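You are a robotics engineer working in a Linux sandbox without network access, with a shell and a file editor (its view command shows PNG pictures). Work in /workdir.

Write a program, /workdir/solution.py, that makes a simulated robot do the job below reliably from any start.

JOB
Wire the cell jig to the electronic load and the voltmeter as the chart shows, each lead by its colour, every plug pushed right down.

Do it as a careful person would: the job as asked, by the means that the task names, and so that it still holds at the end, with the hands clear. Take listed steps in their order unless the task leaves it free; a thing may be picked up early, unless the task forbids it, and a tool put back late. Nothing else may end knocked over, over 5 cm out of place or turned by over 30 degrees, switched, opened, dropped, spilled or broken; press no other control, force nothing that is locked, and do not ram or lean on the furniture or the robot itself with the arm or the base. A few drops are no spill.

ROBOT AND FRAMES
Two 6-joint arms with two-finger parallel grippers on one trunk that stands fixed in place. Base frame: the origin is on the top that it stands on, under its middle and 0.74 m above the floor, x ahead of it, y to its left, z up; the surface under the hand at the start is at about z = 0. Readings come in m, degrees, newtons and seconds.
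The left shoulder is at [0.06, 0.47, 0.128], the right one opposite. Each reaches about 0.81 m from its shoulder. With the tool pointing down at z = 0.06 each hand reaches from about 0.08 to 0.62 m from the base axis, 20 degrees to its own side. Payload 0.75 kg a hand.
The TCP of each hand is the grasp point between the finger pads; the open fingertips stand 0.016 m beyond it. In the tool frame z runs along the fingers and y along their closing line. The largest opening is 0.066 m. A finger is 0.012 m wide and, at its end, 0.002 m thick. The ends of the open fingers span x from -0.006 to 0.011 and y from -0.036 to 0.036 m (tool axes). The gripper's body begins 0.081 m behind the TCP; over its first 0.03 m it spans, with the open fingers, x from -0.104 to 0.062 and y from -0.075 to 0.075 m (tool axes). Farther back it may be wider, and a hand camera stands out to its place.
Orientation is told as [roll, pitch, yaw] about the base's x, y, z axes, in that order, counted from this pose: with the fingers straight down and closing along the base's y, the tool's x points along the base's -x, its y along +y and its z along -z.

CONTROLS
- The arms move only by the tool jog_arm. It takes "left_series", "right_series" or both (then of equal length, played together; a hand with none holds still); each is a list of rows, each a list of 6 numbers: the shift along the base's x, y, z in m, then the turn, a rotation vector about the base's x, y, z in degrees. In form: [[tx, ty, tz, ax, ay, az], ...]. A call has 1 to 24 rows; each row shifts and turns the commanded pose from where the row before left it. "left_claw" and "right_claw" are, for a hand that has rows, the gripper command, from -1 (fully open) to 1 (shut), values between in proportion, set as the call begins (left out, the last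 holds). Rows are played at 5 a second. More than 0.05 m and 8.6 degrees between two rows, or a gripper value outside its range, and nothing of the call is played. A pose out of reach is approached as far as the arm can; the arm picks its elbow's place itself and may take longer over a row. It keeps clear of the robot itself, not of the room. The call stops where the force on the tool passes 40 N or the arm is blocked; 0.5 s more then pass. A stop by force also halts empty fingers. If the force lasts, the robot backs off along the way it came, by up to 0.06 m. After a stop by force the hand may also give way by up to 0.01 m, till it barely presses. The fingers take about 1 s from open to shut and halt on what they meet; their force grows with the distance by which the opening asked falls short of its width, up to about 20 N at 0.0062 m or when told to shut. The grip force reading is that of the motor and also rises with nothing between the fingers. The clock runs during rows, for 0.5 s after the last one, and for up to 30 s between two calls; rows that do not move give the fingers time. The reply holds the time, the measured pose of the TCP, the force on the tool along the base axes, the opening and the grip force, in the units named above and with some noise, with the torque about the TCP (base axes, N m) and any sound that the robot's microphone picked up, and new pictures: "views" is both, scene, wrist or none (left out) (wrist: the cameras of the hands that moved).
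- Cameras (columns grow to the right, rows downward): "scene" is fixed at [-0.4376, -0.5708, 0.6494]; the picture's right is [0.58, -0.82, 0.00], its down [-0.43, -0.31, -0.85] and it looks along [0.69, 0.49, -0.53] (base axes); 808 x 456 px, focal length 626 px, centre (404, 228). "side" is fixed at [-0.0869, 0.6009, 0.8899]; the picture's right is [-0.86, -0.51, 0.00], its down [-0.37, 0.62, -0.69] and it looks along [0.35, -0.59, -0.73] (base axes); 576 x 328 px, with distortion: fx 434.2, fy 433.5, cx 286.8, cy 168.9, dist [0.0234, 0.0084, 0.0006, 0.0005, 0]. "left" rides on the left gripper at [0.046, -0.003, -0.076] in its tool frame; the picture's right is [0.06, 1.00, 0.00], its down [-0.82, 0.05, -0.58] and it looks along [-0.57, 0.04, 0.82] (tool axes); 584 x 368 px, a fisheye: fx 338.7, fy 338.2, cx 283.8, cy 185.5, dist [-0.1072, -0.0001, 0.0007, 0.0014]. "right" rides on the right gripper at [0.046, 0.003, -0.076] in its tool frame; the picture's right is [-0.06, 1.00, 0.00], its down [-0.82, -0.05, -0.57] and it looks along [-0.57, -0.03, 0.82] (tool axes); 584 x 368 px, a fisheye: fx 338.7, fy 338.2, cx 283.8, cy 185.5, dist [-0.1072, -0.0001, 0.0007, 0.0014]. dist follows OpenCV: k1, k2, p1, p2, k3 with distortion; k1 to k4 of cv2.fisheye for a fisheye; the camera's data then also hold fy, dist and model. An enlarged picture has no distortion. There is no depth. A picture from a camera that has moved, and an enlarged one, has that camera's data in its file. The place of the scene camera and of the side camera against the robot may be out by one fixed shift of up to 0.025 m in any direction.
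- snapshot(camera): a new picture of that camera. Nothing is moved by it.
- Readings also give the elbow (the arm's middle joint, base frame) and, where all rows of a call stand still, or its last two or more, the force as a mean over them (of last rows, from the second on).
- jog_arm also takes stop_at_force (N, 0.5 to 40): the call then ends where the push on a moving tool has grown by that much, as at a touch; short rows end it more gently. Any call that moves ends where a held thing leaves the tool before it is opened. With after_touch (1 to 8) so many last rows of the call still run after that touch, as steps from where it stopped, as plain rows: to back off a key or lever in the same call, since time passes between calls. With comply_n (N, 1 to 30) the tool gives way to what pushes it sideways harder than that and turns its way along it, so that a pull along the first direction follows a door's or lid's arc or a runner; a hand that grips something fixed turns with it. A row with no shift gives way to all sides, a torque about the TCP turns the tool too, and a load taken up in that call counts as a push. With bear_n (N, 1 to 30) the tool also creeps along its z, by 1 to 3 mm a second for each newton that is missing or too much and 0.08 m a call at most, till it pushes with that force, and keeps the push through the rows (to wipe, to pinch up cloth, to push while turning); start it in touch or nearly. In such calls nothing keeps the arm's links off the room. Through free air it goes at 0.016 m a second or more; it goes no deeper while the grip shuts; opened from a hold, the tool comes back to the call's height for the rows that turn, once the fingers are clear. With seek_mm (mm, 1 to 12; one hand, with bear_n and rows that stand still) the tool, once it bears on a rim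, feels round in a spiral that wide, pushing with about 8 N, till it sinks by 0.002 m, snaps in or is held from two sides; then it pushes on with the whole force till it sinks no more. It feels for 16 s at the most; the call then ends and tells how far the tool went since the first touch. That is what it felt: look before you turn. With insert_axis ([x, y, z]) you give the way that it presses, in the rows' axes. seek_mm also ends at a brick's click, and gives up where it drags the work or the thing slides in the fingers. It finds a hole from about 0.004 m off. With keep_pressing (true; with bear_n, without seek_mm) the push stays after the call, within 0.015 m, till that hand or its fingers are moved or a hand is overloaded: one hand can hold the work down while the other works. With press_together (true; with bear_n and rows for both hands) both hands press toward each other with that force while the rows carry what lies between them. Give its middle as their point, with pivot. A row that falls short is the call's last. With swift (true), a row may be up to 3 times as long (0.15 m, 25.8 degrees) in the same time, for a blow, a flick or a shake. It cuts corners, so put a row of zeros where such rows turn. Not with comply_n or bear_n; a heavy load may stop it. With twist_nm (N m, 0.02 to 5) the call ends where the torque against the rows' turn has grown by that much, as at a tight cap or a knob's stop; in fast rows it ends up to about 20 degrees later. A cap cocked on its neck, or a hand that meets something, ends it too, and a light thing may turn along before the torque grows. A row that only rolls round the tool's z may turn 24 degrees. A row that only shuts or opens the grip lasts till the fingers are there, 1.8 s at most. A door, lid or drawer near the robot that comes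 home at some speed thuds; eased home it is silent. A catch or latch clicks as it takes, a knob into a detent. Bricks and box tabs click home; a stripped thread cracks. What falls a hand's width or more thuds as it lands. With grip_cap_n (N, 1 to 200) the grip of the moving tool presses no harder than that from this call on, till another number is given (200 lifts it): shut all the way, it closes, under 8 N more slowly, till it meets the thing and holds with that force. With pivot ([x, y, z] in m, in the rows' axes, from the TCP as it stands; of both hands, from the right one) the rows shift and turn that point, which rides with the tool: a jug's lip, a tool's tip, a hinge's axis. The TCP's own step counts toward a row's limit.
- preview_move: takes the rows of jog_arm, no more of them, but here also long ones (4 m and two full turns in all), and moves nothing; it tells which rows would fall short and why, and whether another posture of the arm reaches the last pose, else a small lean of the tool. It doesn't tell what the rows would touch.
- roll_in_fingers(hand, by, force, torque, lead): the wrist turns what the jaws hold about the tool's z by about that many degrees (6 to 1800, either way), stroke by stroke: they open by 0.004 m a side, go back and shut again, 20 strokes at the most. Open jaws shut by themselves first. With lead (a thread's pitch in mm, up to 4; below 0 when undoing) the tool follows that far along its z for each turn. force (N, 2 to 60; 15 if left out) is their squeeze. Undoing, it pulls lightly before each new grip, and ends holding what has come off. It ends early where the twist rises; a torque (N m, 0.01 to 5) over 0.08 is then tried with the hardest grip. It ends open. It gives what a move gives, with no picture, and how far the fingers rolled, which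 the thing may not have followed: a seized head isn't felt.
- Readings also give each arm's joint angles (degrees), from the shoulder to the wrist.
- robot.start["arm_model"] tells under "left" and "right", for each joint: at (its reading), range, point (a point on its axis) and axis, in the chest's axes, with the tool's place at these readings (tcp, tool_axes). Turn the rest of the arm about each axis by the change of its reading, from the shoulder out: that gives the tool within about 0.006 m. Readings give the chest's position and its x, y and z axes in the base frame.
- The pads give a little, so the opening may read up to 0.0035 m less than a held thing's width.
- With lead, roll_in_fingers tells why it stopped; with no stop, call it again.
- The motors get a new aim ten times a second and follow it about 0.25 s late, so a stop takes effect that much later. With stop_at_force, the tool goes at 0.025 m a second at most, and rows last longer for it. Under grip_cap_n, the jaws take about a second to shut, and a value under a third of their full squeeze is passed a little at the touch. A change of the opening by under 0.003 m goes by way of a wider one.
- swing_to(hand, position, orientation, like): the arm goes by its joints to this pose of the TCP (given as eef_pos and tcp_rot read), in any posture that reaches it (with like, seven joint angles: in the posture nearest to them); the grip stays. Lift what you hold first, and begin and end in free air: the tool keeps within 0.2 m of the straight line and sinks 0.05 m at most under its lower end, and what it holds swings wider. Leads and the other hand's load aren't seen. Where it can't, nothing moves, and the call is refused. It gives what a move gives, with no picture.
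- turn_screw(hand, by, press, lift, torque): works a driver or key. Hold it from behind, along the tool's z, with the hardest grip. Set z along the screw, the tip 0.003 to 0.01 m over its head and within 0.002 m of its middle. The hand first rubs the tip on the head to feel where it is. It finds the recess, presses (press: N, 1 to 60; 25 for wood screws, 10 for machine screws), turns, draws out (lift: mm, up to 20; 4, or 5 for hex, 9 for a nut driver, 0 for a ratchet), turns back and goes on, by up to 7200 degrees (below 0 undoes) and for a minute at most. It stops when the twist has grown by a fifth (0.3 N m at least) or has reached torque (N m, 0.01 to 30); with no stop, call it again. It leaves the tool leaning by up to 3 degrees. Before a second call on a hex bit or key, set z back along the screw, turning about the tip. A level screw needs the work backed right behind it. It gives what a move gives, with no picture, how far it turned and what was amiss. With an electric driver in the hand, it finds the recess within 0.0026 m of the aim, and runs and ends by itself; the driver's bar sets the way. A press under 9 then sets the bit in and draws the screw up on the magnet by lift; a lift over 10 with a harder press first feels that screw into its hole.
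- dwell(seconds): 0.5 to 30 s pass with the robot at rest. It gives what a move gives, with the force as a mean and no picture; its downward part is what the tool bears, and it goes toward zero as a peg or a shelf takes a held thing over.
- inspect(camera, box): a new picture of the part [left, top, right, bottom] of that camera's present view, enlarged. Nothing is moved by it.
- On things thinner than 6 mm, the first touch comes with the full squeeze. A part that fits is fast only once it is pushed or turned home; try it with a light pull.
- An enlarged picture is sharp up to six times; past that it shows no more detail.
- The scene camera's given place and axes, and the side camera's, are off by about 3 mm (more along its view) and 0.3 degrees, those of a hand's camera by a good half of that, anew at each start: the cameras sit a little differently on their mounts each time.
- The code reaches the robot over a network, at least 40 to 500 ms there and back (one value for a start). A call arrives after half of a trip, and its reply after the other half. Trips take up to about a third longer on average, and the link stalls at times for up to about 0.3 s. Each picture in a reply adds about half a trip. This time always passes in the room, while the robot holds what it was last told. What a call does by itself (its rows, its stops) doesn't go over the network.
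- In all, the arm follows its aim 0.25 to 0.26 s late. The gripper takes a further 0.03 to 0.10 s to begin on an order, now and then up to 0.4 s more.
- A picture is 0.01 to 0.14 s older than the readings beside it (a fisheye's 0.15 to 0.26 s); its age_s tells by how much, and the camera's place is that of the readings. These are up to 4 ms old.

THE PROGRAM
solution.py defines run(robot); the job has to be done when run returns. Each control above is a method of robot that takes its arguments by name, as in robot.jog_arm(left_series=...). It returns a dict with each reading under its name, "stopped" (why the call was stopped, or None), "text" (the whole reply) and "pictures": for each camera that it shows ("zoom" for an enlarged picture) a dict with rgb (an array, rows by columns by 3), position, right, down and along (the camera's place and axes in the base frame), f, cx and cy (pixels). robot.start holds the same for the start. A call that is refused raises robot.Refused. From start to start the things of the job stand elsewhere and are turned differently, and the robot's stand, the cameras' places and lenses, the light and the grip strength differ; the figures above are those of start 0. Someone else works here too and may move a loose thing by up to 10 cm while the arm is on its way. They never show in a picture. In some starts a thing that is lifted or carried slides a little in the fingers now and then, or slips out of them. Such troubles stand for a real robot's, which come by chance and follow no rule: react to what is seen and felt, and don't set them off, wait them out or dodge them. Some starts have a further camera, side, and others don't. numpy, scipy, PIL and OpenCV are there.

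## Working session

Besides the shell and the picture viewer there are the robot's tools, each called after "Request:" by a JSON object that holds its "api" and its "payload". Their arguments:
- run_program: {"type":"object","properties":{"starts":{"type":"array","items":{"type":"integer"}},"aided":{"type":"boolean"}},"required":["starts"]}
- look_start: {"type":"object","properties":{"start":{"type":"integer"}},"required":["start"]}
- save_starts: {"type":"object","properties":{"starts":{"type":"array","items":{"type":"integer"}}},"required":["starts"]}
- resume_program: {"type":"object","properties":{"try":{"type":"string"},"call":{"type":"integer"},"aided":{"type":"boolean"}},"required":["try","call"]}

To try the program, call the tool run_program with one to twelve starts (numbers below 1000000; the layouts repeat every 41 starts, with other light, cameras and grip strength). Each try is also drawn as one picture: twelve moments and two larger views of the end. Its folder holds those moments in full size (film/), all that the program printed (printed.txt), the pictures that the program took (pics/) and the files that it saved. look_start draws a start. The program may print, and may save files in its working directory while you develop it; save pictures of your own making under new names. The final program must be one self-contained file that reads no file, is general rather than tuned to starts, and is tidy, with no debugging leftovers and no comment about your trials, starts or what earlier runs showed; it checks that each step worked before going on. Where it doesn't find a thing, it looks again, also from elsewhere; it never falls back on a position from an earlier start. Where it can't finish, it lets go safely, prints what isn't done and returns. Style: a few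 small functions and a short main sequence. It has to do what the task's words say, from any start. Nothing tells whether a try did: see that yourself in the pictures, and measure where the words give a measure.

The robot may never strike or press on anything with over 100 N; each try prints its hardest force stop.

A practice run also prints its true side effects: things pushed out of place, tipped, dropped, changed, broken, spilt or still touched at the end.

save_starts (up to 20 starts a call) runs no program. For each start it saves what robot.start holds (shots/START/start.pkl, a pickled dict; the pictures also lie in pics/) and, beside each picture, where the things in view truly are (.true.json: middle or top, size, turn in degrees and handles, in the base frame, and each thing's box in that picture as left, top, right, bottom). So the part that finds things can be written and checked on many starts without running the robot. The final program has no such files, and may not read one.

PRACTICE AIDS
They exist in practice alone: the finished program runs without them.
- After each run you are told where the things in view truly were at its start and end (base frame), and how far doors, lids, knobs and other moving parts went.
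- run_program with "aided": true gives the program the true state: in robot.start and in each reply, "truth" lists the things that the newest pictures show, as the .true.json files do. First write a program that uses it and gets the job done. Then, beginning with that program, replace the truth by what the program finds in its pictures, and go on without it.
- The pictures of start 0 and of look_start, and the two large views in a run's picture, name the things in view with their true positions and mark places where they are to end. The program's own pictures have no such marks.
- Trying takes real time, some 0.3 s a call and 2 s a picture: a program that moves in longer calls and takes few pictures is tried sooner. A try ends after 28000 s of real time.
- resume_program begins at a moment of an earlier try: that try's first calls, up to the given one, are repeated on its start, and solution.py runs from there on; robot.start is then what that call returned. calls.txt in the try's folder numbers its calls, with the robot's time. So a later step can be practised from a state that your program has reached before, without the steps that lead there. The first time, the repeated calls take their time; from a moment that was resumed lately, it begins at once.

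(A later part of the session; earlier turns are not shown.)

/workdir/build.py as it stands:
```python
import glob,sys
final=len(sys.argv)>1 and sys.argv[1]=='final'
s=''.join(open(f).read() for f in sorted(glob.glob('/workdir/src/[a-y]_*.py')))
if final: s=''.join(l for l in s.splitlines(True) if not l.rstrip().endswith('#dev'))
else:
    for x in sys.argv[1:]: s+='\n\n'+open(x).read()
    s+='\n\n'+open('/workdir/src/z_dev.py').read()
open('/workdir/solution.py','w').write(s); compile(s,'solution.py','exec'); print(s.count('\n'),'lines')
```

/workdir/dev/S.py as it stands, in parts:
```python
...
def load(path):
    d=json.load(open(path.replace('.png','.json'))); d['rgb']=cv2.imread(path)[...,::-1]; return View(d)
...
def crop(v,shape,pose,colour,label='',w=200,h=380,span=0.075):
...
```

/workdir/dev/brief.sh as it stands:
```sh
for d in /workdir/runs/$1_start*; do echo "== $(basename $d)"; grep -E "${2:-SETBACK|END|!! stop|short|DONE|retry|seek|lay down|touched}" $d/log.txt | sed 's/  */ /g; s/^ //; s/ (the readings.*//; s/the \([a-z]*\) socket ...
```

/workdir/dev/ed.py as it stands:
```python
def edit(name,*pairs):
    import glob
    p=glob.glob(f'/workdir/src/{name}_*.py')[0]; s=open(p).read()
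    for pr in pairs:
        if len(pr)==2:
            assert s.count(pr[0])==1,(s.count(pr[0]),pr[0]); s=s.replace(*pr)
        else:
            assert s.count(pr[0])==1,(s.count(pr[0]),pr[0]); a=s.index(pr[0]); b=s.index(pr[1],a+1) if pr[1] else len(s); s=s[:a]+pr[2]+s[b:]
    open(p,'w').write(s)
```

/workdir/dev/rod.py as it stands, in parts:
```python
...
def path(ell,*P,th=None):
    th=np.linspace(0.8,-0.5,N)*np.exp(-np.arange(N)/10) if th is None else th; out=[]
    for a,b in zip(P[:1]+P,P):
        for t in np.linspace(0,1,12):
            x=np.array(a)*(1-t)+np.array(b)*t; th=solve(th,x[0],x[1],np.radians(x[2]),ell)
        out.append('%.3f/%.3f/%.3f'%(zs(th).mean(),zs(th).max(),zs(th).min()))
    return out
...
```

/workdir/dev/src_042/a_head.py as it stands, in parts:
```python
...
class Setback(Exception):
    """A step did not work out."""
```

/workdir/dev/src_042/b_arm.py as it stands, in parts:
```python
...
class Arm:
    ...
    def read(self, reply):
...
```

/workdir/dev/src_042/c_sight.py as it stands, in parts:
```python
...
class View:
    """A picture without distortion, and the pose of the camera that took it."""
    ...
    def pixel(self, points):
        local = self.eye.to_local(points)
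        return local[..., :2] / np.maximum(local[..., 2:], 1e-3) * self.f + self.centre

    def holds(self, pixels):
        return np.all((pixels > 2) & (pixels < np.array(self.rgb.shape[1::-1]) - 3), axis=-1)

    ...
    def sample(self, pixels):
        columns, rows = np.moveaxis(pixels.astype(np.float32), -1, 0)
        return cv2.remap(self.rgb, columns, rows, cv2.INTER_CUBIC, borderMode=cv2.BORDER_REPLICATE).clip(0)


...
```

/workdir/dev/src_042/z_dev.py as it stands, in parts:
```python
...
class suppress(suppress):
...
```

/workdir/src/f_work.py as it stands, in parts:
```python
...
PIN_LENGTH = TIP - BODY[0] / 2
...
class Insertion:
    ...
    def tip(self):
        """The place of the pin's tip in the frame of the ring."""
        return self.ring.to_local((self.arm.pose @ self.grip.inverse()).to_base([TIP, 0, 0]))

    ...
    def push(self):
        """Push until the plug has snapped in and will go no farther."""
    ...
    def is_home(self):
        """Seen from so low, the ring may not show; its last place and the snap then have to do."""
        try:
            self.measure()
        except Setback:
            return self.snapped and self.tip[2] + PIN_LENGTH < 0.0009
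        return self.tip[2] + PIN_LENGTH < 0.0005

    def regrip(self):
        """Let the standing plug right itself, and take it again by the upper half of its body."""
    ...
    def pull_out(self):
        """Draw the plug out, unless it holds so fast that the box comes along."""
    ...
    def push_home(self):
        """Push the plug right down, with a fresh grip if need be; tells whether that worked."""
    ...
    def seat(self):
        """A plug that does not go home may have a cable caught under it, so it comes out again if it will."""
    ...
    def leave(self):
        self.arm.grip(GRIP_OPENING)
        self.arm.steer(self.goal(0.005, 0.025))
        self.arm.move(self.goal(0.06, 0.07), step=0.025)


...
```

View /workdir/dev/out/sheet.png

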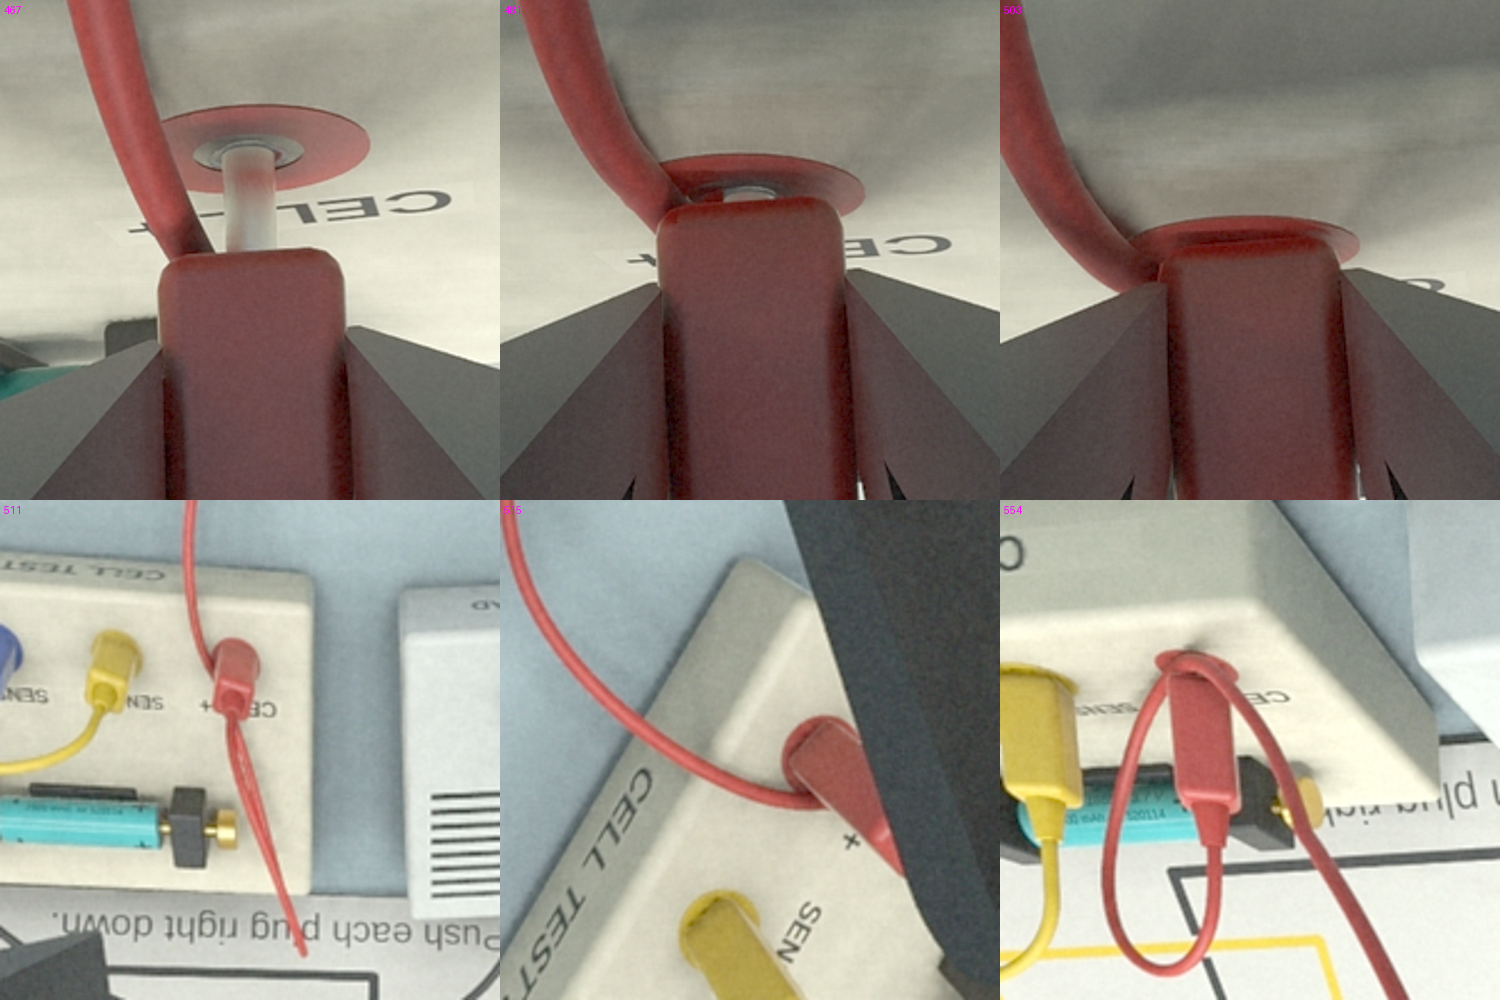

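```bash
cd /workdir && sed -i "s/r' plugs (\\\\w+) \\\\d+ (.\*)'/r' plugs (\\\\w+) (.*)'/" dev/y4.py && grep -n "plugs (" dev/y4.py && python dev/y4.py
```

```text
10:        m=re.search(r' plugs (\w+) (.*)',l)Traceback (most recent call last):
  File "/workdir/dev/y4.py", line 18, in <module>
    cur=dict(run=d[5:],colour=m[1],box=m[2],az=int(m[3]),arm=arm,first=nopt==2,other=max(plugs[:2],key=lambda p:np.linalg.norm(p-at)),at=at,pics=[]); rows.append(cur)
                                                                                         ~~~~~^^^^
TypeError: 'NoneType' object is not subscriptable
```

View /workdir/dev/out/sheet.png

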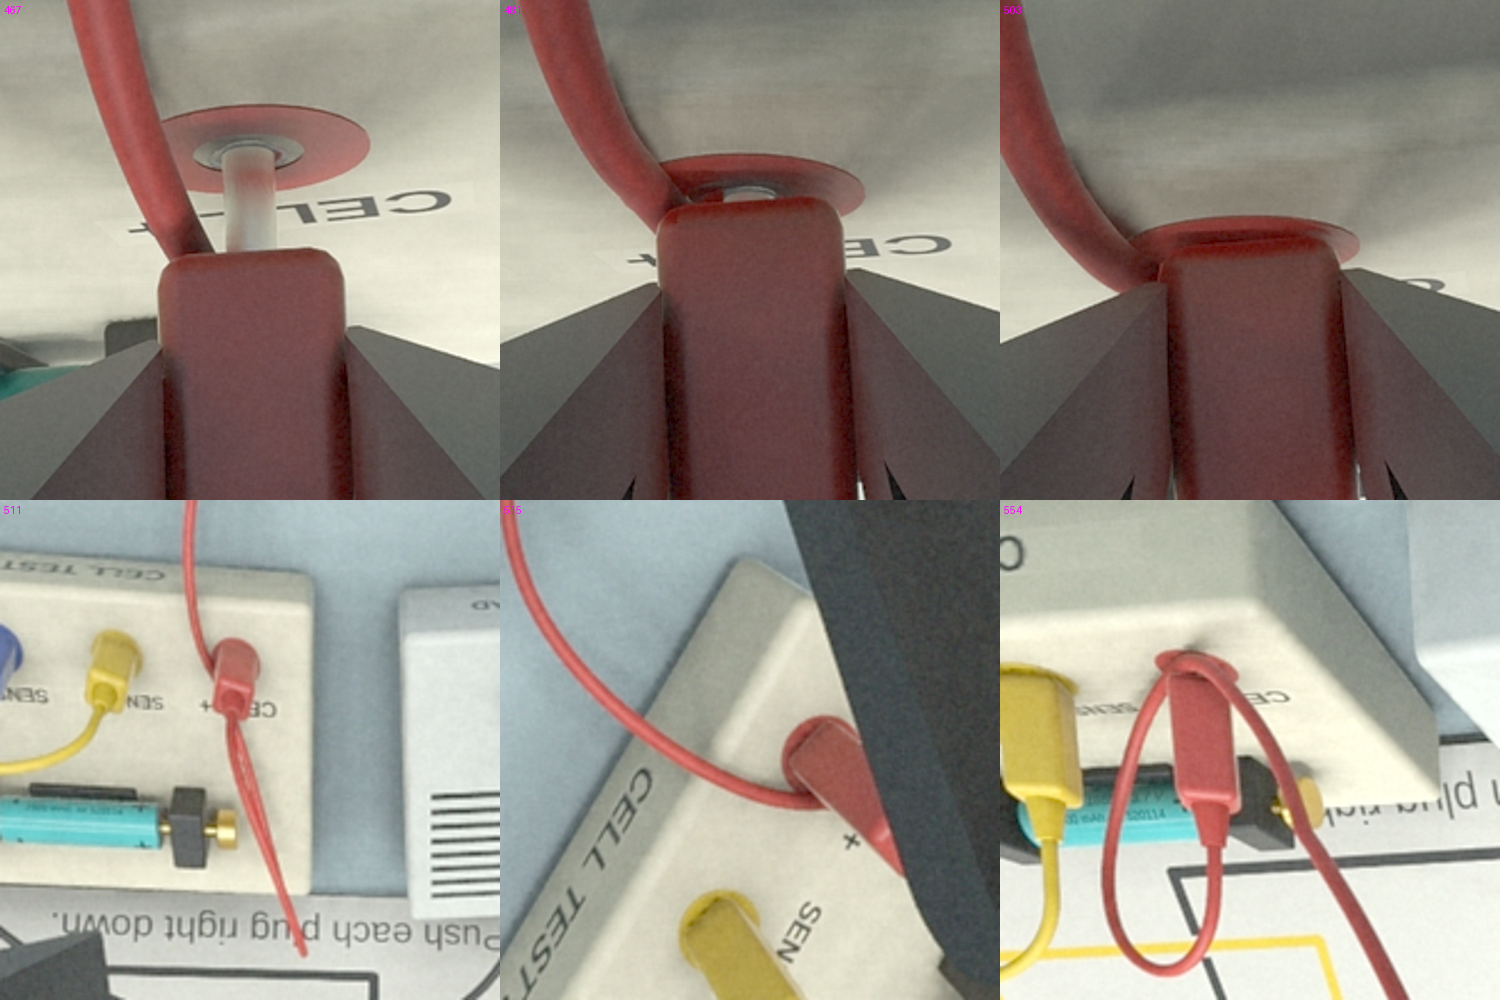

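```bash
cd /workdir && python - <<'E'
s=open('dev/y4.py').read()
s=s.replace("""        if m:
            cur=dict""","""        if m and not plugs: cur=None
        elif m:
            cur=dict""")
open('dev/y4.py','w').write(s)
E
python dev/y4.py
```

```text
824 407 101 (array([  2,   2,  14,  25,  72, 125, 100,  45,  14,   5,   3]), array([0.  , 0.1 , 0.13, 0.16, 0.2 , 0.25, 0.3 , 0.35, 0.4 , 0.45, 0.5 ,
       0.7 ]))
039_start5131 6 blue jig 0.094 [-0.08 -0.05]
025_start2059 9 blue jig 0.097 [-0.08 -0.06]
036_start5134 9 blue jig 0.114 [-0.08 -0.08]
029_start2059 9 blue jig 0.122 [-0.09 -0.08]
043_start7189 14 blue jig 0.130 [-0.06 -0.12]
034_start3101 26 blue jig 0.131 [-0.11 -0.07]
035_start4114 14 blue jig 0.133 [-0.06 -0.12]
037_start5146 21 blue jig 0.138 [-0.09 -0.1 ]
039_start5146 21 blue jig 0.140 [-0.1 -0.1]
024_start1061 36 blue jig 0.150 [-0.11 -0.1 ]
024_start1061 36 red jig 0.150 [-0.14  0.06]
037_start5161 36 blue jig 0.150 [-0.11 -0.1 ]
039_start5161 36 blue jig 0.150 [-0.11 -0.1 ]
034_start3112 37 blue jig 0.151 [-0.07 -0.13]
039_start5161 36 red jig 0.157 [-0.14  0.08]
043_start7187 12 red jig 0.158 [-0.13  0.09]
040_start5161 36 red jig 0.159 [-0.14  0.08]
039_start5153 28 red jig 0.159 [-0.15  0.06]
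035_start4128 28 red jig 0.160 [-0.15  0.06]
025_start2060 10 red jig 0.162 [-0.15  0.06]
029_start1063 38 black load 0.456 [-0.06 -0.45]
025_start1063 38 black load 0.457 [-0.06 -0.45]
040_start5163 38 black load 0.459 [-0.06 -0.46]
024_start1051 26 blue voltmeter 0.485 [-0.1   0.48]
040_start5161 36 blue voltmeter 0.494 [-0.12  0.48]
029_start2054 4 yellow voltmeter 0.501 [-0.3  0.4]
024_start1029 4 yellow voltmeter 0.503 [-0.31  0.4 ]
036_start5129 4 yellow voltmeter 0.506 [-0.31  0.4 ]
```

View /workdir/dev/out/sheet.png

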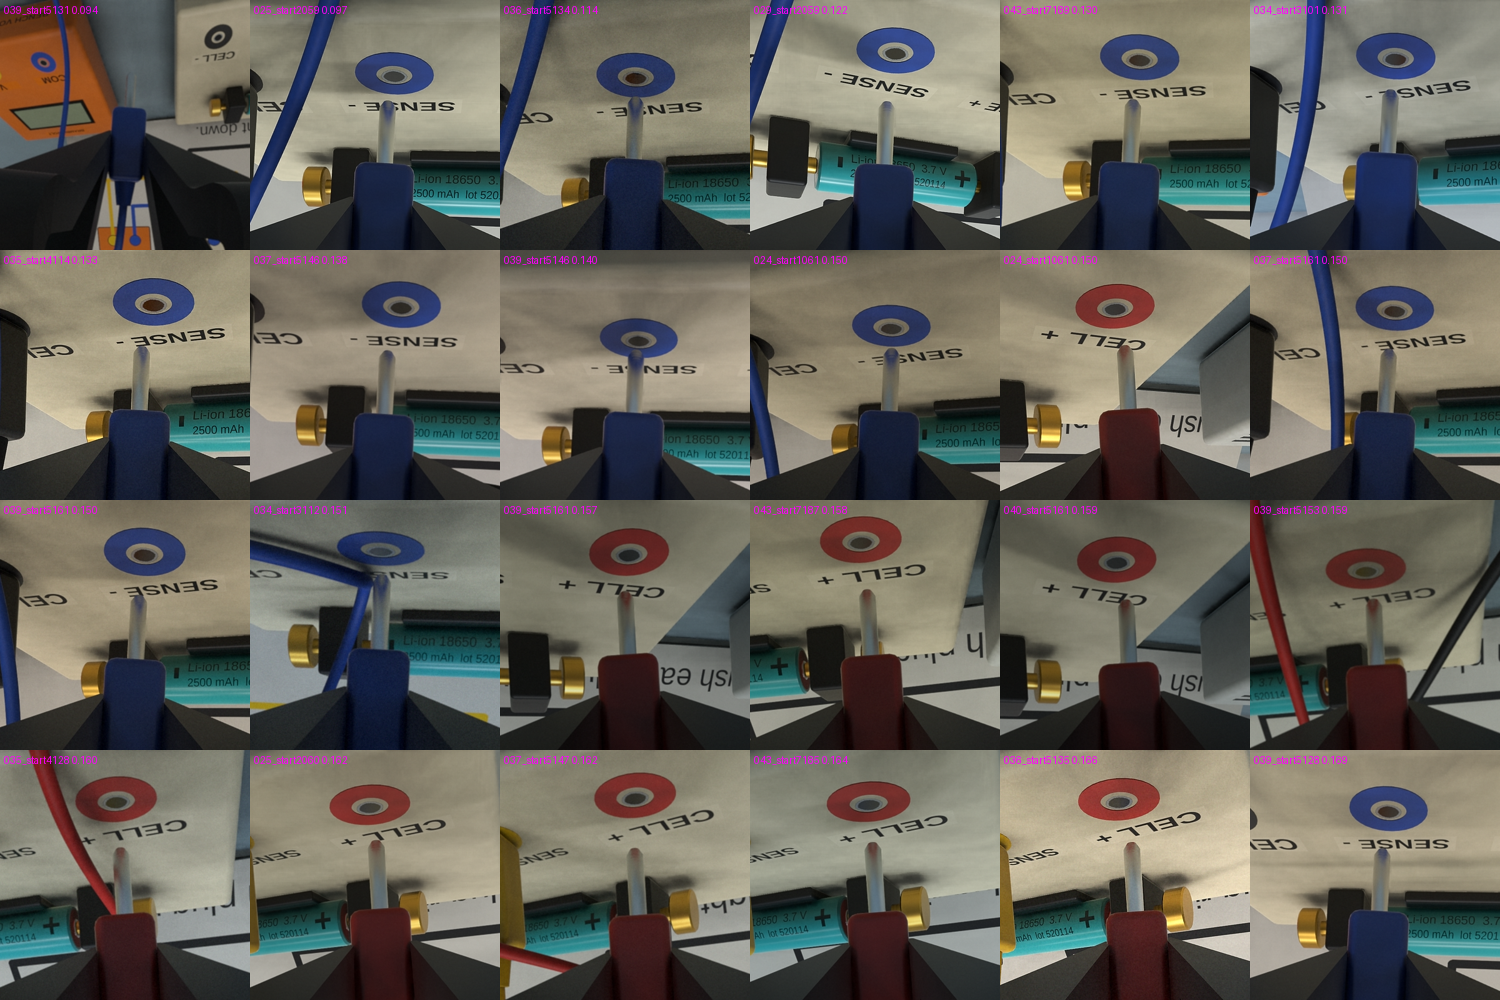

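```bash
cd /workdir && cat > dev/y5.py <<'E'
import sys,json,pickle; sys.path.insert(0,'/workdir')
import numpy as np, solution as S
from PIL import Image, ImageDraw
from scipy import ndimage
rows=pickle.load(open('dev/y4.pkl','rb')); out=[]
for r in rows:
    p=min(r['pics'],key=lambda p:np.linalg.norm(p[2]-[0,0,8]))
    if not p[0] or np.linalg.norm(p[2]-[0,0,8])>8: continue
    j=json.load(open(p[0][:-3]+'json')); j['rgb']=np.array(Image.open(p[0]).convert('RGB')); v=S.View(j)
    a=np.radians(r['az']+np.arange(40,321,4)); sc=[]
    for rad in (0.014,0.018,0.022):
        px=v.pixel(p[1]+rad*np.c_[np.cos(a),np.sin(a),0*a]); rgb=v.sample(px[None])[0]
        L=np.log(rgb+8); D=np.linalg.norm(L-ndimage.median_filter(L,(25,1),mode='reflect'),axis=1)*v.holds(px)
        sc.append(ndimage.minimum_filter1d(D,2).max())
    out.append((min(sc[1:]),r,p))
out.sort(key=lambda o:-o[0]); print(len(out),np.round([o[0] for o in out[:60]],2))
im=Image.new('RGB',(1496,935))
for i,(s,r,p) in enumerate(out[:40]):
    a=Image.open(p[0]).convert('RGB').crop((92,0,492,400)).resize((187,187)); ImageDraw.Draw(a).text((2,160),'%s L%d\n%s %s %s'%(r['run'].replace('start',''),int(r['run'].split('start')[1])%41,r['colour'],r['box'],'1st' if r['first'] else '2nd'),fill=(0,255,0)); im.paste(a,((i%8)*187,(i//8)*187))
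im.save('dev/out/sheet2.png')
E
python dev/y5.py
```

```text
793 [2.38 2.28 2.22 2.19 2.15 2.14 2.13 2.04 1.97 1.86 1.85 1.83 1.81 1.79
 1.76 1.76 1.73 1.68 1.67 1.66 1.62 1.62 1.58 1.58 1.57 1.57 1.56 1.53
 1.51 1.49 1.48 1.45 1.44 1.38 1.36 1.32 1.3  1.3  1.28 1.21 1.21 1.18
 1.15 1.12 1.12 1.11 1.1  1.06 1.05 1.01 0.97 0.95 0.92 0.88 0.88 0.87
 0.85 0.84 0.82 0.81]
```

View /workdir/dev/out/sheet2.png

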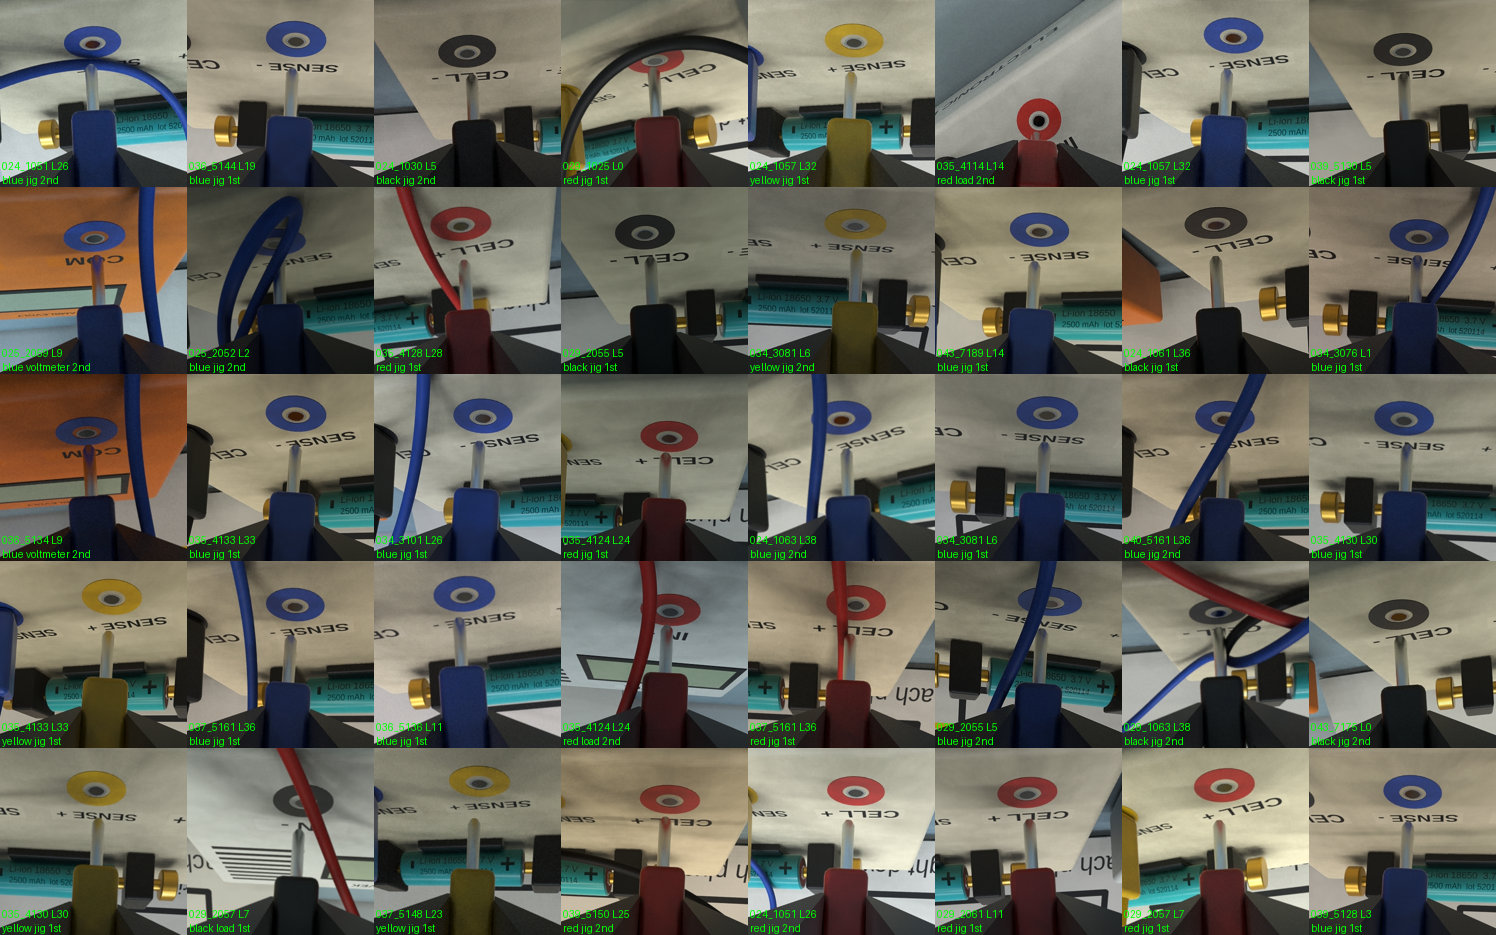

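```bash
cd /workdir && cp -r src dev/src_045 && python - <<'E'
import sys; sys.path.insert(0,'dev')
from ed import edit
edit('f',
("    def push_home(self):","    def leave(self):",'''    def seat(self):
        """Push the plug right down, with a fresh grip if need be.

        One that stops well short, or short twice, may have a cable caught under it, so it comes out again if it will.
        """
        for telling_gap in (0.0013, 0, np.inf, np.inf):
            with suppress(Setback):
                self.push()
                if self.is_home():
                    return
            self.regrip()
            if self.gap > telling_gap and self.socket.jams < 3:
                self.socket.jams += 1
                self.pull_out()
                if not self.entered:
                    break
        raise Setback(f"the plug did not go home in {self.socket}")

'''),
("""    @property
    def entered(self):""",'''    @property
    def gap(self):
        """How high the plug's body stands over the box."""
        return self.tip[2] + PIN_LENGTH

    @property
    def entered(self):'''),
("self.snapped and self.tip[2] + PIN_LENGTH < 0.0009","self.snapped and self.gap < 0.0009"),
("return self.tip[2] + PIN_LENGTH < 0.0005","return self.gap < 0.0005"))
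E
python build.py && python -c "import solution"
```

```text
1401 lines
```

Request:
{"api": "run_program", "payload": {"starts": [7203,8228,9253,4128,2051,8201,8236,5161,8238,8200], "aided": true}}

```text
start 7203: the program ran to its end; ended at 625 s after 518 calls; force stops 0; side effects: none; picture: runs/046_start7203/film.png
truly, at the start (base frame, m): red test lead middle [0.302, -0.112, 0.003]; red banana plug middle [0.295, 0.111, 0.007], turned -93.0 degrees; red banana plug middle [0.324, -0.334, 0.007], turned -83.0 degrees; black test lead middle [0.338, -0.005, 0.003]; black banana plug middle [0.342, 0.218, 0.007], turned -98.0 degrees; black banana plug middle [0.335, -0.229, 0.007], turned -99.0 degrees; yellow test lead middle [0.212, -0.019, 0.003]; yellow banana plug middle [0.226, 0.204, 0.007], turned -101.0 degrees; yellow banana plug middle [0.197, -0.242, 0.007], turned -102.0 degrees; blue test lead middle [0.264, -0.028, 0.003]; blue banana plug middle [0.27, 0.196, 0.007], turned -95.0 degrees; blue banana plug middle [0.257, -0.251, 0.007], turned -98.0 degrees; electronic load middle [0.441, 0.185, 0.023], turned -85.0 degrees; cell test jig middle [0.442, -0.025, 0.029], turned -90.0 degrees; bench voltmeter middle [0.445, -0.218, 0.02], turned -94.0 degrees; wiring chart middle [0.624, -0.025, 0.133], turned -90.0 degrees
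truly, at the end (base frame, m): red test lead middle [0.411, 0.076, 0.097]; red banana plug middle [0.397, 0.206, 0.058], turned 85.0 degrees; red banana plug middle [0.4, 0.041, 0.046], turned -12.0 degrees; black test lead middle [0.437, 0.038, 0.142]; black banana plug middle [0.402, 0.156, 0.058], turned -99.0 degrees; black banana plug middle [0.4, -0.091, 0.046], turned 0.0 degrees; yellow test lead middle [0.436, -0.131, 0.145]; yellow banana plug middle [0.4, -0.003, 0.046], turned 163.0 degrees; yellow banana plug middle [0.401, -0.24, 0.052], turned -1.0 degrees; blue test lead middle [0.447, -0.13, 0.152]; blue banana plug middle [0.4, -0.047, 0.046], turned 163.0 degrees; blue banana plug middle [0.404, -0.19, 0.052], turned -16.0 degrees; green terminal plug middle [0.325, 0.433, 0.019], turned -90.0 degrees; silver knob middle [0.26, 0.473, 0.014], turned 90.0 degrees; cell sensing card middle [0.383, 0.433, 0.026], turned -90.0 degrees; yellow blade fuse middle [0.325, 0.513, 0.018], turned -90.0 degrees

start 8228: the program ran to its end; ended at 586 s after 452 calls; force stops 0; side effects: none; picture: runs/046_start8228/film.png
truly, at the start (base frame, m): red test lead middle [0.302, -0.112, 0.003]; red banana plug middle [0.295, 0.111, 0.007], turned -93.0 degrees; red banana plug middle [0.323, -0.334, 0.007], turned -83.0 degrees; black test lead middle [0.338, -0.005, 0.003]; black banana plug middle [0.342, 0.218, 0.007], turned -98.0 degrees; black banana plug middle [0.335, -0.229, 0.007], turned -99.0 degrees; yellow test lead middle [0.212, -0.019, 0.003]; yellow banana plug middle [0.226, 0.204, 0.007], turned -101.0 degrees; yellow banana plug middle [0.197, -0.242, 0.007], turned -102.0 degrees; blue test lead middle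 [0.264, -0.028, 0.003]; blue banana plug middle [0.27, 0.196, 0.007], turned -95.0 degrees; blue banana plug middle [0.257, -0.251, 0.007], turned -98.0 degrees; electronic load middle [0.441, 0.185, 0.023], turned -85.0 degrees; cell test jig middle [0.442, -0.025, 0.029], turned -90.0 degrees; bench voltmeter middle [0.445, -0.218, 0.02], turned -94.0 degrees; wiring chart middle [0.624, -0.025, 0.133], turned -90.0 degrees
truly, at the end (base frame, m): red test lead middle [0.411, 0.075, 0.097]; red banana plug middle [0.397, 0.205, 0.058], turned 86.0 degrees; red banana plug middle [0.4, 0.041, 0.046], turned -12.0 degrees; black test lead middle [0.434, 0.033, 0.148]; black banana plug middle [0.402, 0.156, 0.058], turned 172.0 degrees; black banana plug middle [0.4, -0.091, 0.046], turned -1.0 degrees; yellow test lead middle [0.402, -0.146, 0.097]; yellow banana plug middle [0.4, -0.003, 0.046], turned 156.0 degrees; yellow banana plug middle [0.401, -0.24, 0.052], turned -1.0 degrees; blue test lead middle [0.439, -0.131, 0.157]; blue banana plug middle [0.4, -0.047, 0.046], turned 158.0 degrees; blue banana plug middle [0.404, -0.19, 0.052], turned -16.0 degrees; green terminal plug middle [0.325, 0.433, 0.019], turned -90.0 degrees; silver knob middle [0.26, 0.473, 0.014], turned 90.0 degrees; cell sensing card middle [0.383, 0.433, 0.026], turned -90.0 degrees; yellow blade fuse middle [0.325, 0.513, 0.018], turned -90.0 degrees

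start 9253: the program ran to its end; ended at 540 s after 429 calls; force stops 0; side effects: none; picture: runs/046_start9253/film.png
truly, at the start (base frame, m): red test lead middle [0.302, -0.112, 0.003]; red banana plug middle [0.295, 0.111, 0.007], turned -93.0 degrees; red banana plug middle [0.323, -0.334, 0.007], turned -83.0 degrees; black test lead middle [0.338, -0.005, 0.003]; black banana plug middle [0.342, 0.218, 0.007], turned -98.0 degrees; black banana plug middle [0.335, -0.229, 0.007], turned -99.0 degrees; yellow test lead middle [0.212, -0.019, 0.003]; yellow banana plug middle [0.226, 0.204, 0.007], turned -101.0 degrees; yellow banana plug middle [0.197, -0.242, 0.007], turned -102.0 degrees; blue test lead middle [0.264, -0.028, 0.003]; blue banana plug middle [0.27, 0.196, 0.007], turned -95.0 degrees; blue banana plug middle [0.257, -0.251, 0.007], turned -98.0 degrees; electronic load middle [0.441, 0.185, 0.023], turned -85.0 degrees; bench voltmeter middle [0.445, -0.218, 0.02], turned -94.0 degrees; cell test jig middle [0.442, -0.025, 0.029], turned -90.0 degrees; wiring chart middle [0.624, -0.025, 0.133], turned -90.0 degrees
truly, at the end (base frame, m): red test lead middle [0.411, 0.074, 0.096]; red banana plug middle [0.397, 0.206, 0.058], turned 81.0 degrees; red banana plug middle [0.4, 0.041, 0.046], turned -12.0 degrees; black test lead middle [0.435, 0.034, 0.147]; black banana plug middle [0.402, 0.156, 0.058], turned 172.0 degrees; black banana plug middle [0.4, -0.091, 0.046], turned -1.0 degrees; yellow test lead middle [0.435, -0.13, 0.146]; yellow banana plug middle [0.4, -0.003, 0.046], turned 169.0 degrees; yellow banana plug middle [0.401, -0.24, 0.052], turned -6.0 degrees; blue test lead middle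 [0.445, -0.132, 0.152]; blue banana plug middle [0.4, -0.047, 0.046], turned 168.0 degrees; blue banana plug middle [0.404, -0.19, 0.052], turned -16.0 degrees; green terminal plug middle [0.325, 0.433, 0.019], turned -90.0 degrees; silver knob middle [0.26, 0.473, 0.014], turned 90.0 degrees; cell sensing card middle [0.383, 0.433, 0.026], turned -90.0 degrees; yellow blade fuse middle [0.325, 0.513, 0.018], turned -90.0 degrees

start 4128: the program ran to its end; ended at 570 s after 468 calls; force stops 0; side effects: none; picture: runs/046_start4128/film.png
truly, at the start (base frame, m): red test lead middle [0.302, -0.112, 0.003]; red banana plug middle [0.295, 0.111, 0.007], turned -93.0 degrees; red banana plug middle [0.323, -0.334, 0.007], turned -83.0 degrees; black test lead middle [0.338, -0.005, 0.003]; black banana plug middle [0.342, 0.218, 0.007], turned -98.0 degrees; black banana plug middle [0.335, -0.229, 0.007], turned -99.0 degrees; yellow test lead middle [0.212, -0.019, 0.003]; yellow banana plug middle [0.226, 0.204, 0.007], turned -101.0 degrees; yellow banana plug middle [0.197, -0.242, 0.007], turned -102.0 degrees; blue test lead middle [0.264, -0.028, 0.003]; blue banana plug middle [0.27, 0.196, 0.007], turned -95.0 degrees; blue banana plug middle [0.257, -0.251, 0.007], turned -98.0 degrees; electronic load middle [0.441, 0.185, 0.023], turned -85.0 degrees; cell test jig middle [0.442, -0.025, 0.029], turned -90.0 degrees; bench voltmeter middle [0.445, -0.218, 0.02], turned -94.0 degrees; wiring chart middle [0.624, -0.025, 0.133], turned -90.0 degrees
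truly, at the end (base frame, m): red test lead middle [0.41, 0.075, 0.097]; red banana plug middle [0.397, 0.205, 0.058], turned 80.0 degrees; red banana plug middle [0.4, 0.041, 0.046], turned -11.0 degrees; black test lead middle [0.433, 0.033, 0.148]; black banana plug middle [0.402, 0.156, 0.058], turned 172.0 degrees; black banana plug middle [0.4, -0.091, 0.046], turned -1.0 degrees; yellow test lead middle [0.403, -0.148, 0.098]; yellow banana plug middle [0.4, -0.003, 0.046], turned 151.0 degrees; yellow banana plug middle [0.401, -0.24, 0.052], turned -2.0 degrees; blue test lead middle [0.434, -0.13, 0.16]; blue banana plug middle [0.4, -0.047, 0.046], turned 152.0 degrees; blue banana plug middle [0.404, -0.19, 0.052], turned -1.0 degrees; green terminal plug middle [0.325, 0.433, 0.019], turned -90.0 degrees; silver knob middle [0.26, 0.473, 0.014], turned 90.0 degrees; cell sensing card middle [0.383, 0.433, 0.026], turned -90.0 degrees; yellow blade fuse middle [0.325, 0.513, 0.018], turned -90.0 degrees

start 2051: the program ran to its end; ended at 610 s after 445 calls; force stops 0; side effects: none; picture: runs/046_start2051/film.png
truly, at the start (base frame, m): red test lead middle [0.257, -0.024, 0.003]; red banana plug middle [0.254, 0.2, 0.007], turned -97.0 degrees; red banana plug middle [0.26, -0.247, 0.007], turned -98.0 degrees; black test lead middle [0.306, -0.119, 0.003]; black banana plug middle [0.322, 0.099, 0.011], turned -133.0 degrees; black banana plug middle [0.314, -0.34, 0.007], turned 161.0 degrees; yellow test lead middle [0.181, -0.034, 0.003]; yellow banana plug middle [0.203, 0.188, 0.007], turned -103.0 degrees; yellow banana plug middle [0.159, -0.257, 0.007], turned -104.0 degrees; blue test lead middle [0.318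, -0.042, 0.004]; blue banana plug middle [0.317, 0.181, 0.007], turned -89.0 degrees; blue banana plug middle [0.327, -0.264, 0.007], turned 115.0 degrees; electronic load middle [0.44, 0.2, 0.023], turned -95.0 degrees; cell test jig middle [0.442, -0.025, 0.029], turned -90.0 degrees; bench voltmeter middle [0.428, -0.233, 0.02], turned -88.0 degrees; wiring chart middle [0.631, -0.007, 0.133], turned -90.0 degrees
truly, at the end (base frame, m): red test lead middle [0.466, 0.134, 0.117]; red banana plug middle [0.401, 0.228, 0.058], turned -178.0 degrees; red banana plug middle [0.4, 0.041, 0.046], turned -2.0 degrees; black test lead middle [0.393, 0.017, 0.075]; black banana plug middle [0.396, 0.178, 0.058], turned 2.0 degrees; black banana plug middle [0.4, -0.091, 0.046], turned 14.0 degrees; yellow test lead middle [0.421, -0.143, 0.143]; yellow banana plug middle [0.4, -0.003, 0.046], turned -179.0 degrees; yellow banana plug middle [0.387, -0.26, 0.052], turned 0.0 degrees; blue test lead middle [0.385, -0.095, 0.061]; blue banana plug middle [0.4, -0.047, 0.046], turned -174.0 degrees; blue banana plug middle [0.385, -0.21, 0.052], turned 90.0 degrees; green terminal plug middle [0.325, 0.433, 0.019], turned -90.0 degrees; silver knob middle [0.26, 0.473, 0.014], turned 90.0 degrees; cell sensing card middle [0.383, 0.433, 0.026], turned -90.0 degrees; yellow blade fuse middle [0.325, 0.513, 0.018], turned -90.0 degrees

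start 8201: the program ran to its end; ended at 574 s after 426 calls; force stops 0; side effects: none; picture: runs/046_start8201/film.png
truly, at the start (base frame, m): red test lead middle [0.257, -0.024, 0.003]; red banana plug middle [0.254, 0.2, 0.007], turned -97.0 degrees; red banana plug middle [0.26, -0.247, 0.007], turned -98.0 degrees; black test lead middle [0.306, -0.119, 0.003]; black banana plug middle [0.322, 0.099, 0.011], turned -133.0 degrees; black banana plug middle [0.314, -0.34, 0.007], turned 161.0 degrees; yellow test lead middle [0.181, -0.034, 0.003]; yellow banana plug middle [0.203, 0.188, 0.007], turned -103.0 degrees; yellow banana plug middle [0.159, -0.257, 0.007], turned -104.0 degrees; blue test lead middle [0.318, -0.042, 0.004]; blue banana plug middle [0.317, 0.181, 0.007], turned -89.0 degrees; blue banana plug middle [0.327, -0.264, 0.007], turned 115.0 degrees; bench voltmeter middle [0.428, -0.233, 0.02], turned -88.0 degrees; electronic load middle [0.44, 0.2, 0.023], turned -95.0 degrees; cell test jig middle [0.442, -0.025, 0.029], turned -90.0 degrees; wiring chart middle [0.631, -0.007, 0.133], turned -90.0 degrees
truly, at the end (base frame, m): red test lead middle [0.459, 0.124, 0.129]; red banana plug middle [0.401, 0.228, 0.058], turned 176.0 degrees; red banana plug middle [0.4, 0.041, 0.046], turned -1.0 degrees; black test lead middle [0.396, 0.03, 0.069]; black banana plug middle [0.396, 0.179, 0.058], turned -180.0 degrees; black banana plug middle [0.4, -0.091, 0.046], turned 20.0 degrees; yellow test lead middle [0.439, -0.144, 0.126]; yellow banana plug middle [0.4, -0.003, 0.046], turned 166.0 degrees; yellow banana plug middle [0.387, -0.26, 0.052], turned 0.0 degrees; blue test lead middle [0.383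, -0.096, 0.06]; blue banana plug middle [0.4, -0.047, 0.046], turned -179.0 degrees; blue banana plug middle [0.385, -0.21, 0.052], turned 95.0 degrees; green terminal plug middle [0.325, 0.433, 0.019], turned -90.0 degrees; silver knob middle [0.26, 0.473, 0.014], turned 90.0 degrees; cell sensing card middle [0.383, 0.433, 0.026], turned -90.0 degrees; yellow blade fuse middle [0.325, 0.513, 0.018], turned -90.0 degrees

start 8236: the program ran to its end; ended at 673 s after 418 calls; force stops 0; side effects: none; picture: runs/046_start8236/film.png
truly, at the start (base frame, m): red test lead middle [0.166, -0.017, 0.003]; red banana plug middle [0.153, 0.206, 0.007], turned -94.0 degrees; red banana plug middle [0.178, -0.24, 0.007], turned -95.0 degrees; black test lead middle [0.241, -0.011, 0.003]; black banana plug middle [0.228, 0.212, 0.007], turned -94.0 degrees; black banana plug middle [0.254, -0.234, 0.007], turned -95.0 degrees; yellow test lead middle [0.099, 0.039, 0.003]; yellow banana plug middle [0.085, 0.262, 0.007], turned -94.0 degrees; yellow banana plug middle [0.113, -0.184, 0.007], turned -95.0 degrees; blue test lead middle [0.184, 0.158, 0.003]; blue banana plug middle [0.174, 0.381, 0.007], turned -95.0 degrees; blue banana plug middle [0.193, -0.066, 0.007], turned -96.0 degrees; cell test jig middle [0.342, 0.075, 0.029], turned -90.0 degrees; bench voltmeter middle [0.339, -0.118, 0.02], turned -98.0 degrees; electronic load middle [0.327, 0.294, 0.023], turned -89.0 degrees; wiring chart middle [0.524, 0.075, 0.133], turned -90.0 degrees
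truly, at the end (base frame, m): red test lead middle [0.334, 0.21, 0.141]; red banana plug middle [0.285, 0.318, 0.058], turned -165.0 degrees; red banana plug middle [0.298, 0.139, 0.046], turned 18.0 degrees; black test lead middle [0.333, 0.147, 0.138]; black banana plug middle [0.286, 0.268, 0.058], turned -174.0 degrees; black banana plug middle [0.3, 0.007, 0.046], turned 19.0 degrees; yellow test lead middle [0.287, -0.022, 0.066]; yellow banana plug middle [0.298, 0.095, 0.046], turned 180.0 degrees; yellow banana plug middle [0.294, -0.137, 0.052], turned -1.0 degrees; blue test lead middle [0.307, -0.001, 0.088]; blue banana plug middle [0.299, 0.051, 0.046], turned 166.0 degrees; blue banana plug middle [0.301, -0.087, 0.052], turned -2.0 degrees; electronic load middle [0.327, 0.294, 0.023], turned -89.0 degrees; cell sensing card middle [0.283, 0.533, 0.026], turned -90.0 degrees; green terminal plug middle [0.225, 0.533, 0.019], turned -90.0 degrees; cell sensing card middle [0.345, 0.533, 0.026], turned 90.0 degrees

start 5161: the program ran to its end; ended at 672 s after 438 calls; force stops 0; side effects: none; picture: runs/046_start5161/film.png
truly, at the start (base frame, m): red test lead middle [0.166, -0.017, 0.003]; red banana plug middle [0.153, 0.206, 0.007], turned -94.0 degrees; red banana plug middle [0.178, -0.24, 0.007], turned -95.0 degrees; black test lead middle [0.241, -0.011, 0.003]; black banana plug middle [0.228, 0.212, 0.007], turned -94.0 degrees; black banana plug middle [0.254, -0.234, 0.007], turned -95.0 degrees; yellow test lead middle [0.099, 0.039, 0.003]; yellow banana plug middle [0.085, 0.262, 0.007], turned -94.0 degrees; yellow banana plug middle [0.113, -0.184, 0.007], turned -95.0 degrees; blue test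 lead middle [0.184, 0.158, 0.003]; blue banana plug middle [0.174, 0.381, 0.007], turned -95.0 degrees; blue banana plug middle [0.193, -0.066, 0.007], turned -96.0 degrees; bench voltmeter middle [0.339, -0.118, 0.02], turned -98.0 degrees; electronic load middle [0.327, 0.294, 0.023], turned -89.0 degrees; cell test jig middle [0.342, 0.075, 0.029], turned -90.0 degrees; wiring chart middle [0.524, 0.075, 0.133], turned -90.0 degrees
truly, at the end (base frame, m): red test lead middle [0.339, 0.208, 0.138]; red banana plug middle [0.285, 0.318, 0.058], turned -164.0 degrees; red banana plug middle [0.3, 0.141, 0.046], turned 23.0 degrees; black test lead middle [0.335, 0.147, 0.137]; black banana plug middle [0.286, 0.268, 0.058], turned -175.0 degrees; black banana plug middle [0.3, 0.009, 0.046], turned 19.0 degrees; yellow test lead middle [0.296, -0.029, 0.084]; yellow banana plug middle [0.3, 0.097, 0.046], turned 180.0 degrees; yellow banana plug middle [0.294, -0.137, 0.052], turned -1.0 degrees; blue test lead middle [0.308, -0.002, 0.089]; blue banana plug middle [0.3, 0.053, 0.046], turned 160.0 degrees; blue banana plug middle [0.301, -0.087, 0.052], turned -1.0 degrees; electronic load middle [0.327, 0.294, 0.023], turned -89.0 degrees; cell sensing card middle [0.283, 0.533, 0.026], turned -90.0 degrees; green terminal plug middle [0.225, 0.533, 0.019], turned -90.0 degrees; cell sensing card middle [0.345, 0.533, 0.026], turned 90.0 degrees

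start 8238: the program ran to its end; ended at 643 s after 429 calls; force stops 0; side effects: none; picture: runs/046_start8238/film.png
truly, at the start (base frame, m): red test lead middle [0.193, -0.051, 0.003]; red banana plug middle [0.166, 0.17, 0.007], turned -81.0 degrees; red banana plug middle [0.23, -0.272, 0.007], turned -135.0 degrees; black test lead middle [0.283, -0.142, 0.003]; black banana plug middle [0.284, 0.082, 0.007], turned -98.0 degrees; black banana plug middle [0.282, -0.365, 0.007], turned -99.0 degrees; yellow test lead middle [0.165, -0.05, 0.004]; yellow banana plug middle [0.218, 0.165, 0.007], turned -9.0 degrees; yellow banana plug middle [0.142, -0.269, 0.007], turned 175.0 degrees; blue test lead middle [0.216, -0.198, 0.003]; blue banana plug middle [0.236, 0.025, 0.007], turned -119.0 degrees; blue banana plug middle [0.197, -0.42, 0.007], turned -127.0 degrees; blue relay middle [0.333, 0.413, 0.024], turned -90.0 degrees; red clock module middle [0.395, 0.413, 0.016], turned 90.0 degrees; bench voltmeter middle [0.377, -0.344, 0.02], turned -86.0 degrees; cell sensing card middle [0.395, 0.333, 0.026], turned 90.0 degrees
truly, at the end (base frame, m): red test lead middle [0.331, 0.038, 0.054]; red banana plug middle [0.339, 0.122, 0.058], turned 174.0 degrees; red banana plug middle [0.35, -0.059, 0.046], turned -17.0 degrees; black test lead middle [0.392, -0.067, 0.124]; black banana plug middle [0.337, 0.072, 0.058], turned 179.0 degrees; black banana plug middle [0.35, -0.191, 0.046], turned -7.0 degrees; yellow test lead middle [0.364, -0.242, 0.145]; yellow banana plug middle [0.35, -0.103, 0.046], turned 170.0 degrees; yellow banana plug middle [0.337, -0.372, 0.052], turned -32.0 degrees; blue test lead middle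 [0.399, -0.247, 0.133]; blue banana plug middle [0.35, -0.147, 0.046], turned 178.0 degrees; blue banana plug middle [0.334, -0.322, 0.052], turned -17.0 degrees; green terminal plug middle [0.275, 0.333, 0.019], turned -90.0 degrees; silver knob middle [0.21, 0.373, 0.014], turned 90.0 degrees; cell sensing card middle [0.333, 0.333, 0.026], turned -90.0 degrees; yellow blade fuse middle [0.275, 0.413, 0.018], turned -90.0 degrees

start 8200: the program ran to its end; ended at 615 s after 458 calls; force stops 0; side effects: none; picture: runs/046_start8200/film.png
truly, at the start (base frame, m): red test lead middle [0.198, -0.003, 0.004]; red banana plug middle [0.243, 0.216, 0.007], turned -69.0 degrees; red banana plug middle [0.14, -0.218, 0.007], turned 117.0 degrees; black test lead middle [0.235, -0.12, 0.003]; black banana plug middle [0.235, 0.103, 0.007], turned -178.0 degrees; black banana plug middle [0.235, -0.343, 0.007], turned -119.0 degrees; yellow test lead middle [0.126, -0.009, 0.003]; yellow banana plug middle [0.166, 0.211, 0.007], turned -108.0 degrees; yellow banana plug middle [0.085, -0.229, 0.007], turned -109.0 degrees; blue test lead middle [0.178, -0.166, 0.003]; blue banana plug middle [0.194, 0.043, 0.007], turned 154.0 degrees; blue banana plug middle [0.166, -0.379, 0.007], turned 152.0 degrees; red clock module middle [0.345, 0.413, 0.016], turned 90.0 degrees; monitor board leaflet middle [0.516, 0.605, 0.133], turned -90.0 degrees; blue relay middle [0.283, 0.413, 0.024], turned -90.0 degrees; cell sensing card middle [0.345, 0.333, 0.026], turned 90.0 degrees
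truly, at the end (base frame, m): red test lead middle [0.29, 0.016, 0.054]; red banana plug middle [0.289, 0.093, 0.058], turned -177.0 degrees; red banana plug middle [0.3, -0.059, 0.046], turned -22.0 degrees; black test lead middle [0.336, -0.071, 0.145]; black banana plug middle [0.292, 0.043, 0.058], turned -176.0 degrees; black banana plug middle [0.3, -0.191, 0.046], turned -12.0 degrees; yellow test lead middle [0.339, -0.239, 0.131]; yellow banana plug middle [0.3, -0.103, 0.046], turned 178.0 degrees; yellow banana plug middle [0.3, -0.365, 0.052], turned -38.0 degrees; blue test lead middle [0.285, -0.185, 0.062]; blue banana plug middle [0.3, -0.147, 0.046], turned 177.0 degrees; blue banana plug middle [0.3, -0.315, 0.052], turned -29.0 degrees; cell sensing card middle [0.283, 0.333, 0.026], turned -90.0 degrees; green terminal plug middle [0.225, 0.333, 0.019], turned -90.0 degrees; yellow blade fuse middle [0.225, 0.413, 0.018], turned -90.0 degrees; silver knob middle [0.16, 0.373, 0.014], turned 90.0 degrees
```

```bash
cd /workdir && python build.py final; bash dev/brief.sh 046 "SETBACK|!! [^N]|pop|retry: [rp]|lay down" 110
```

```text
1316 lines
== 046_start2051
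392 lay down at [280.0 180.0 6.9] ypr[112 0.0 0.0]
== 046_start4128
203 lay down at [160.0 -180.0 6.9] ypr[-152 0.0 0.0]
207 SETBACK could not line the plug up with blue voltmeter
== 046_start5161
293 lay down at [130.0 330.0 6.9] ypr[114 0.0 0.0]
297 SETBACK could not line the plug up with red load
== 046_start7203
103 SETBACK the fingers did not get round the black plug
120 lay down at [130.0 60.0 6.9] ypr[150 0.0 0.0]
== 046_start8200
== 046_start8201
== 046_start8228
== 046_start8236
131 SETBACK the left arm did not get where it was sent
== 046_start8238
== 046_start9253
```

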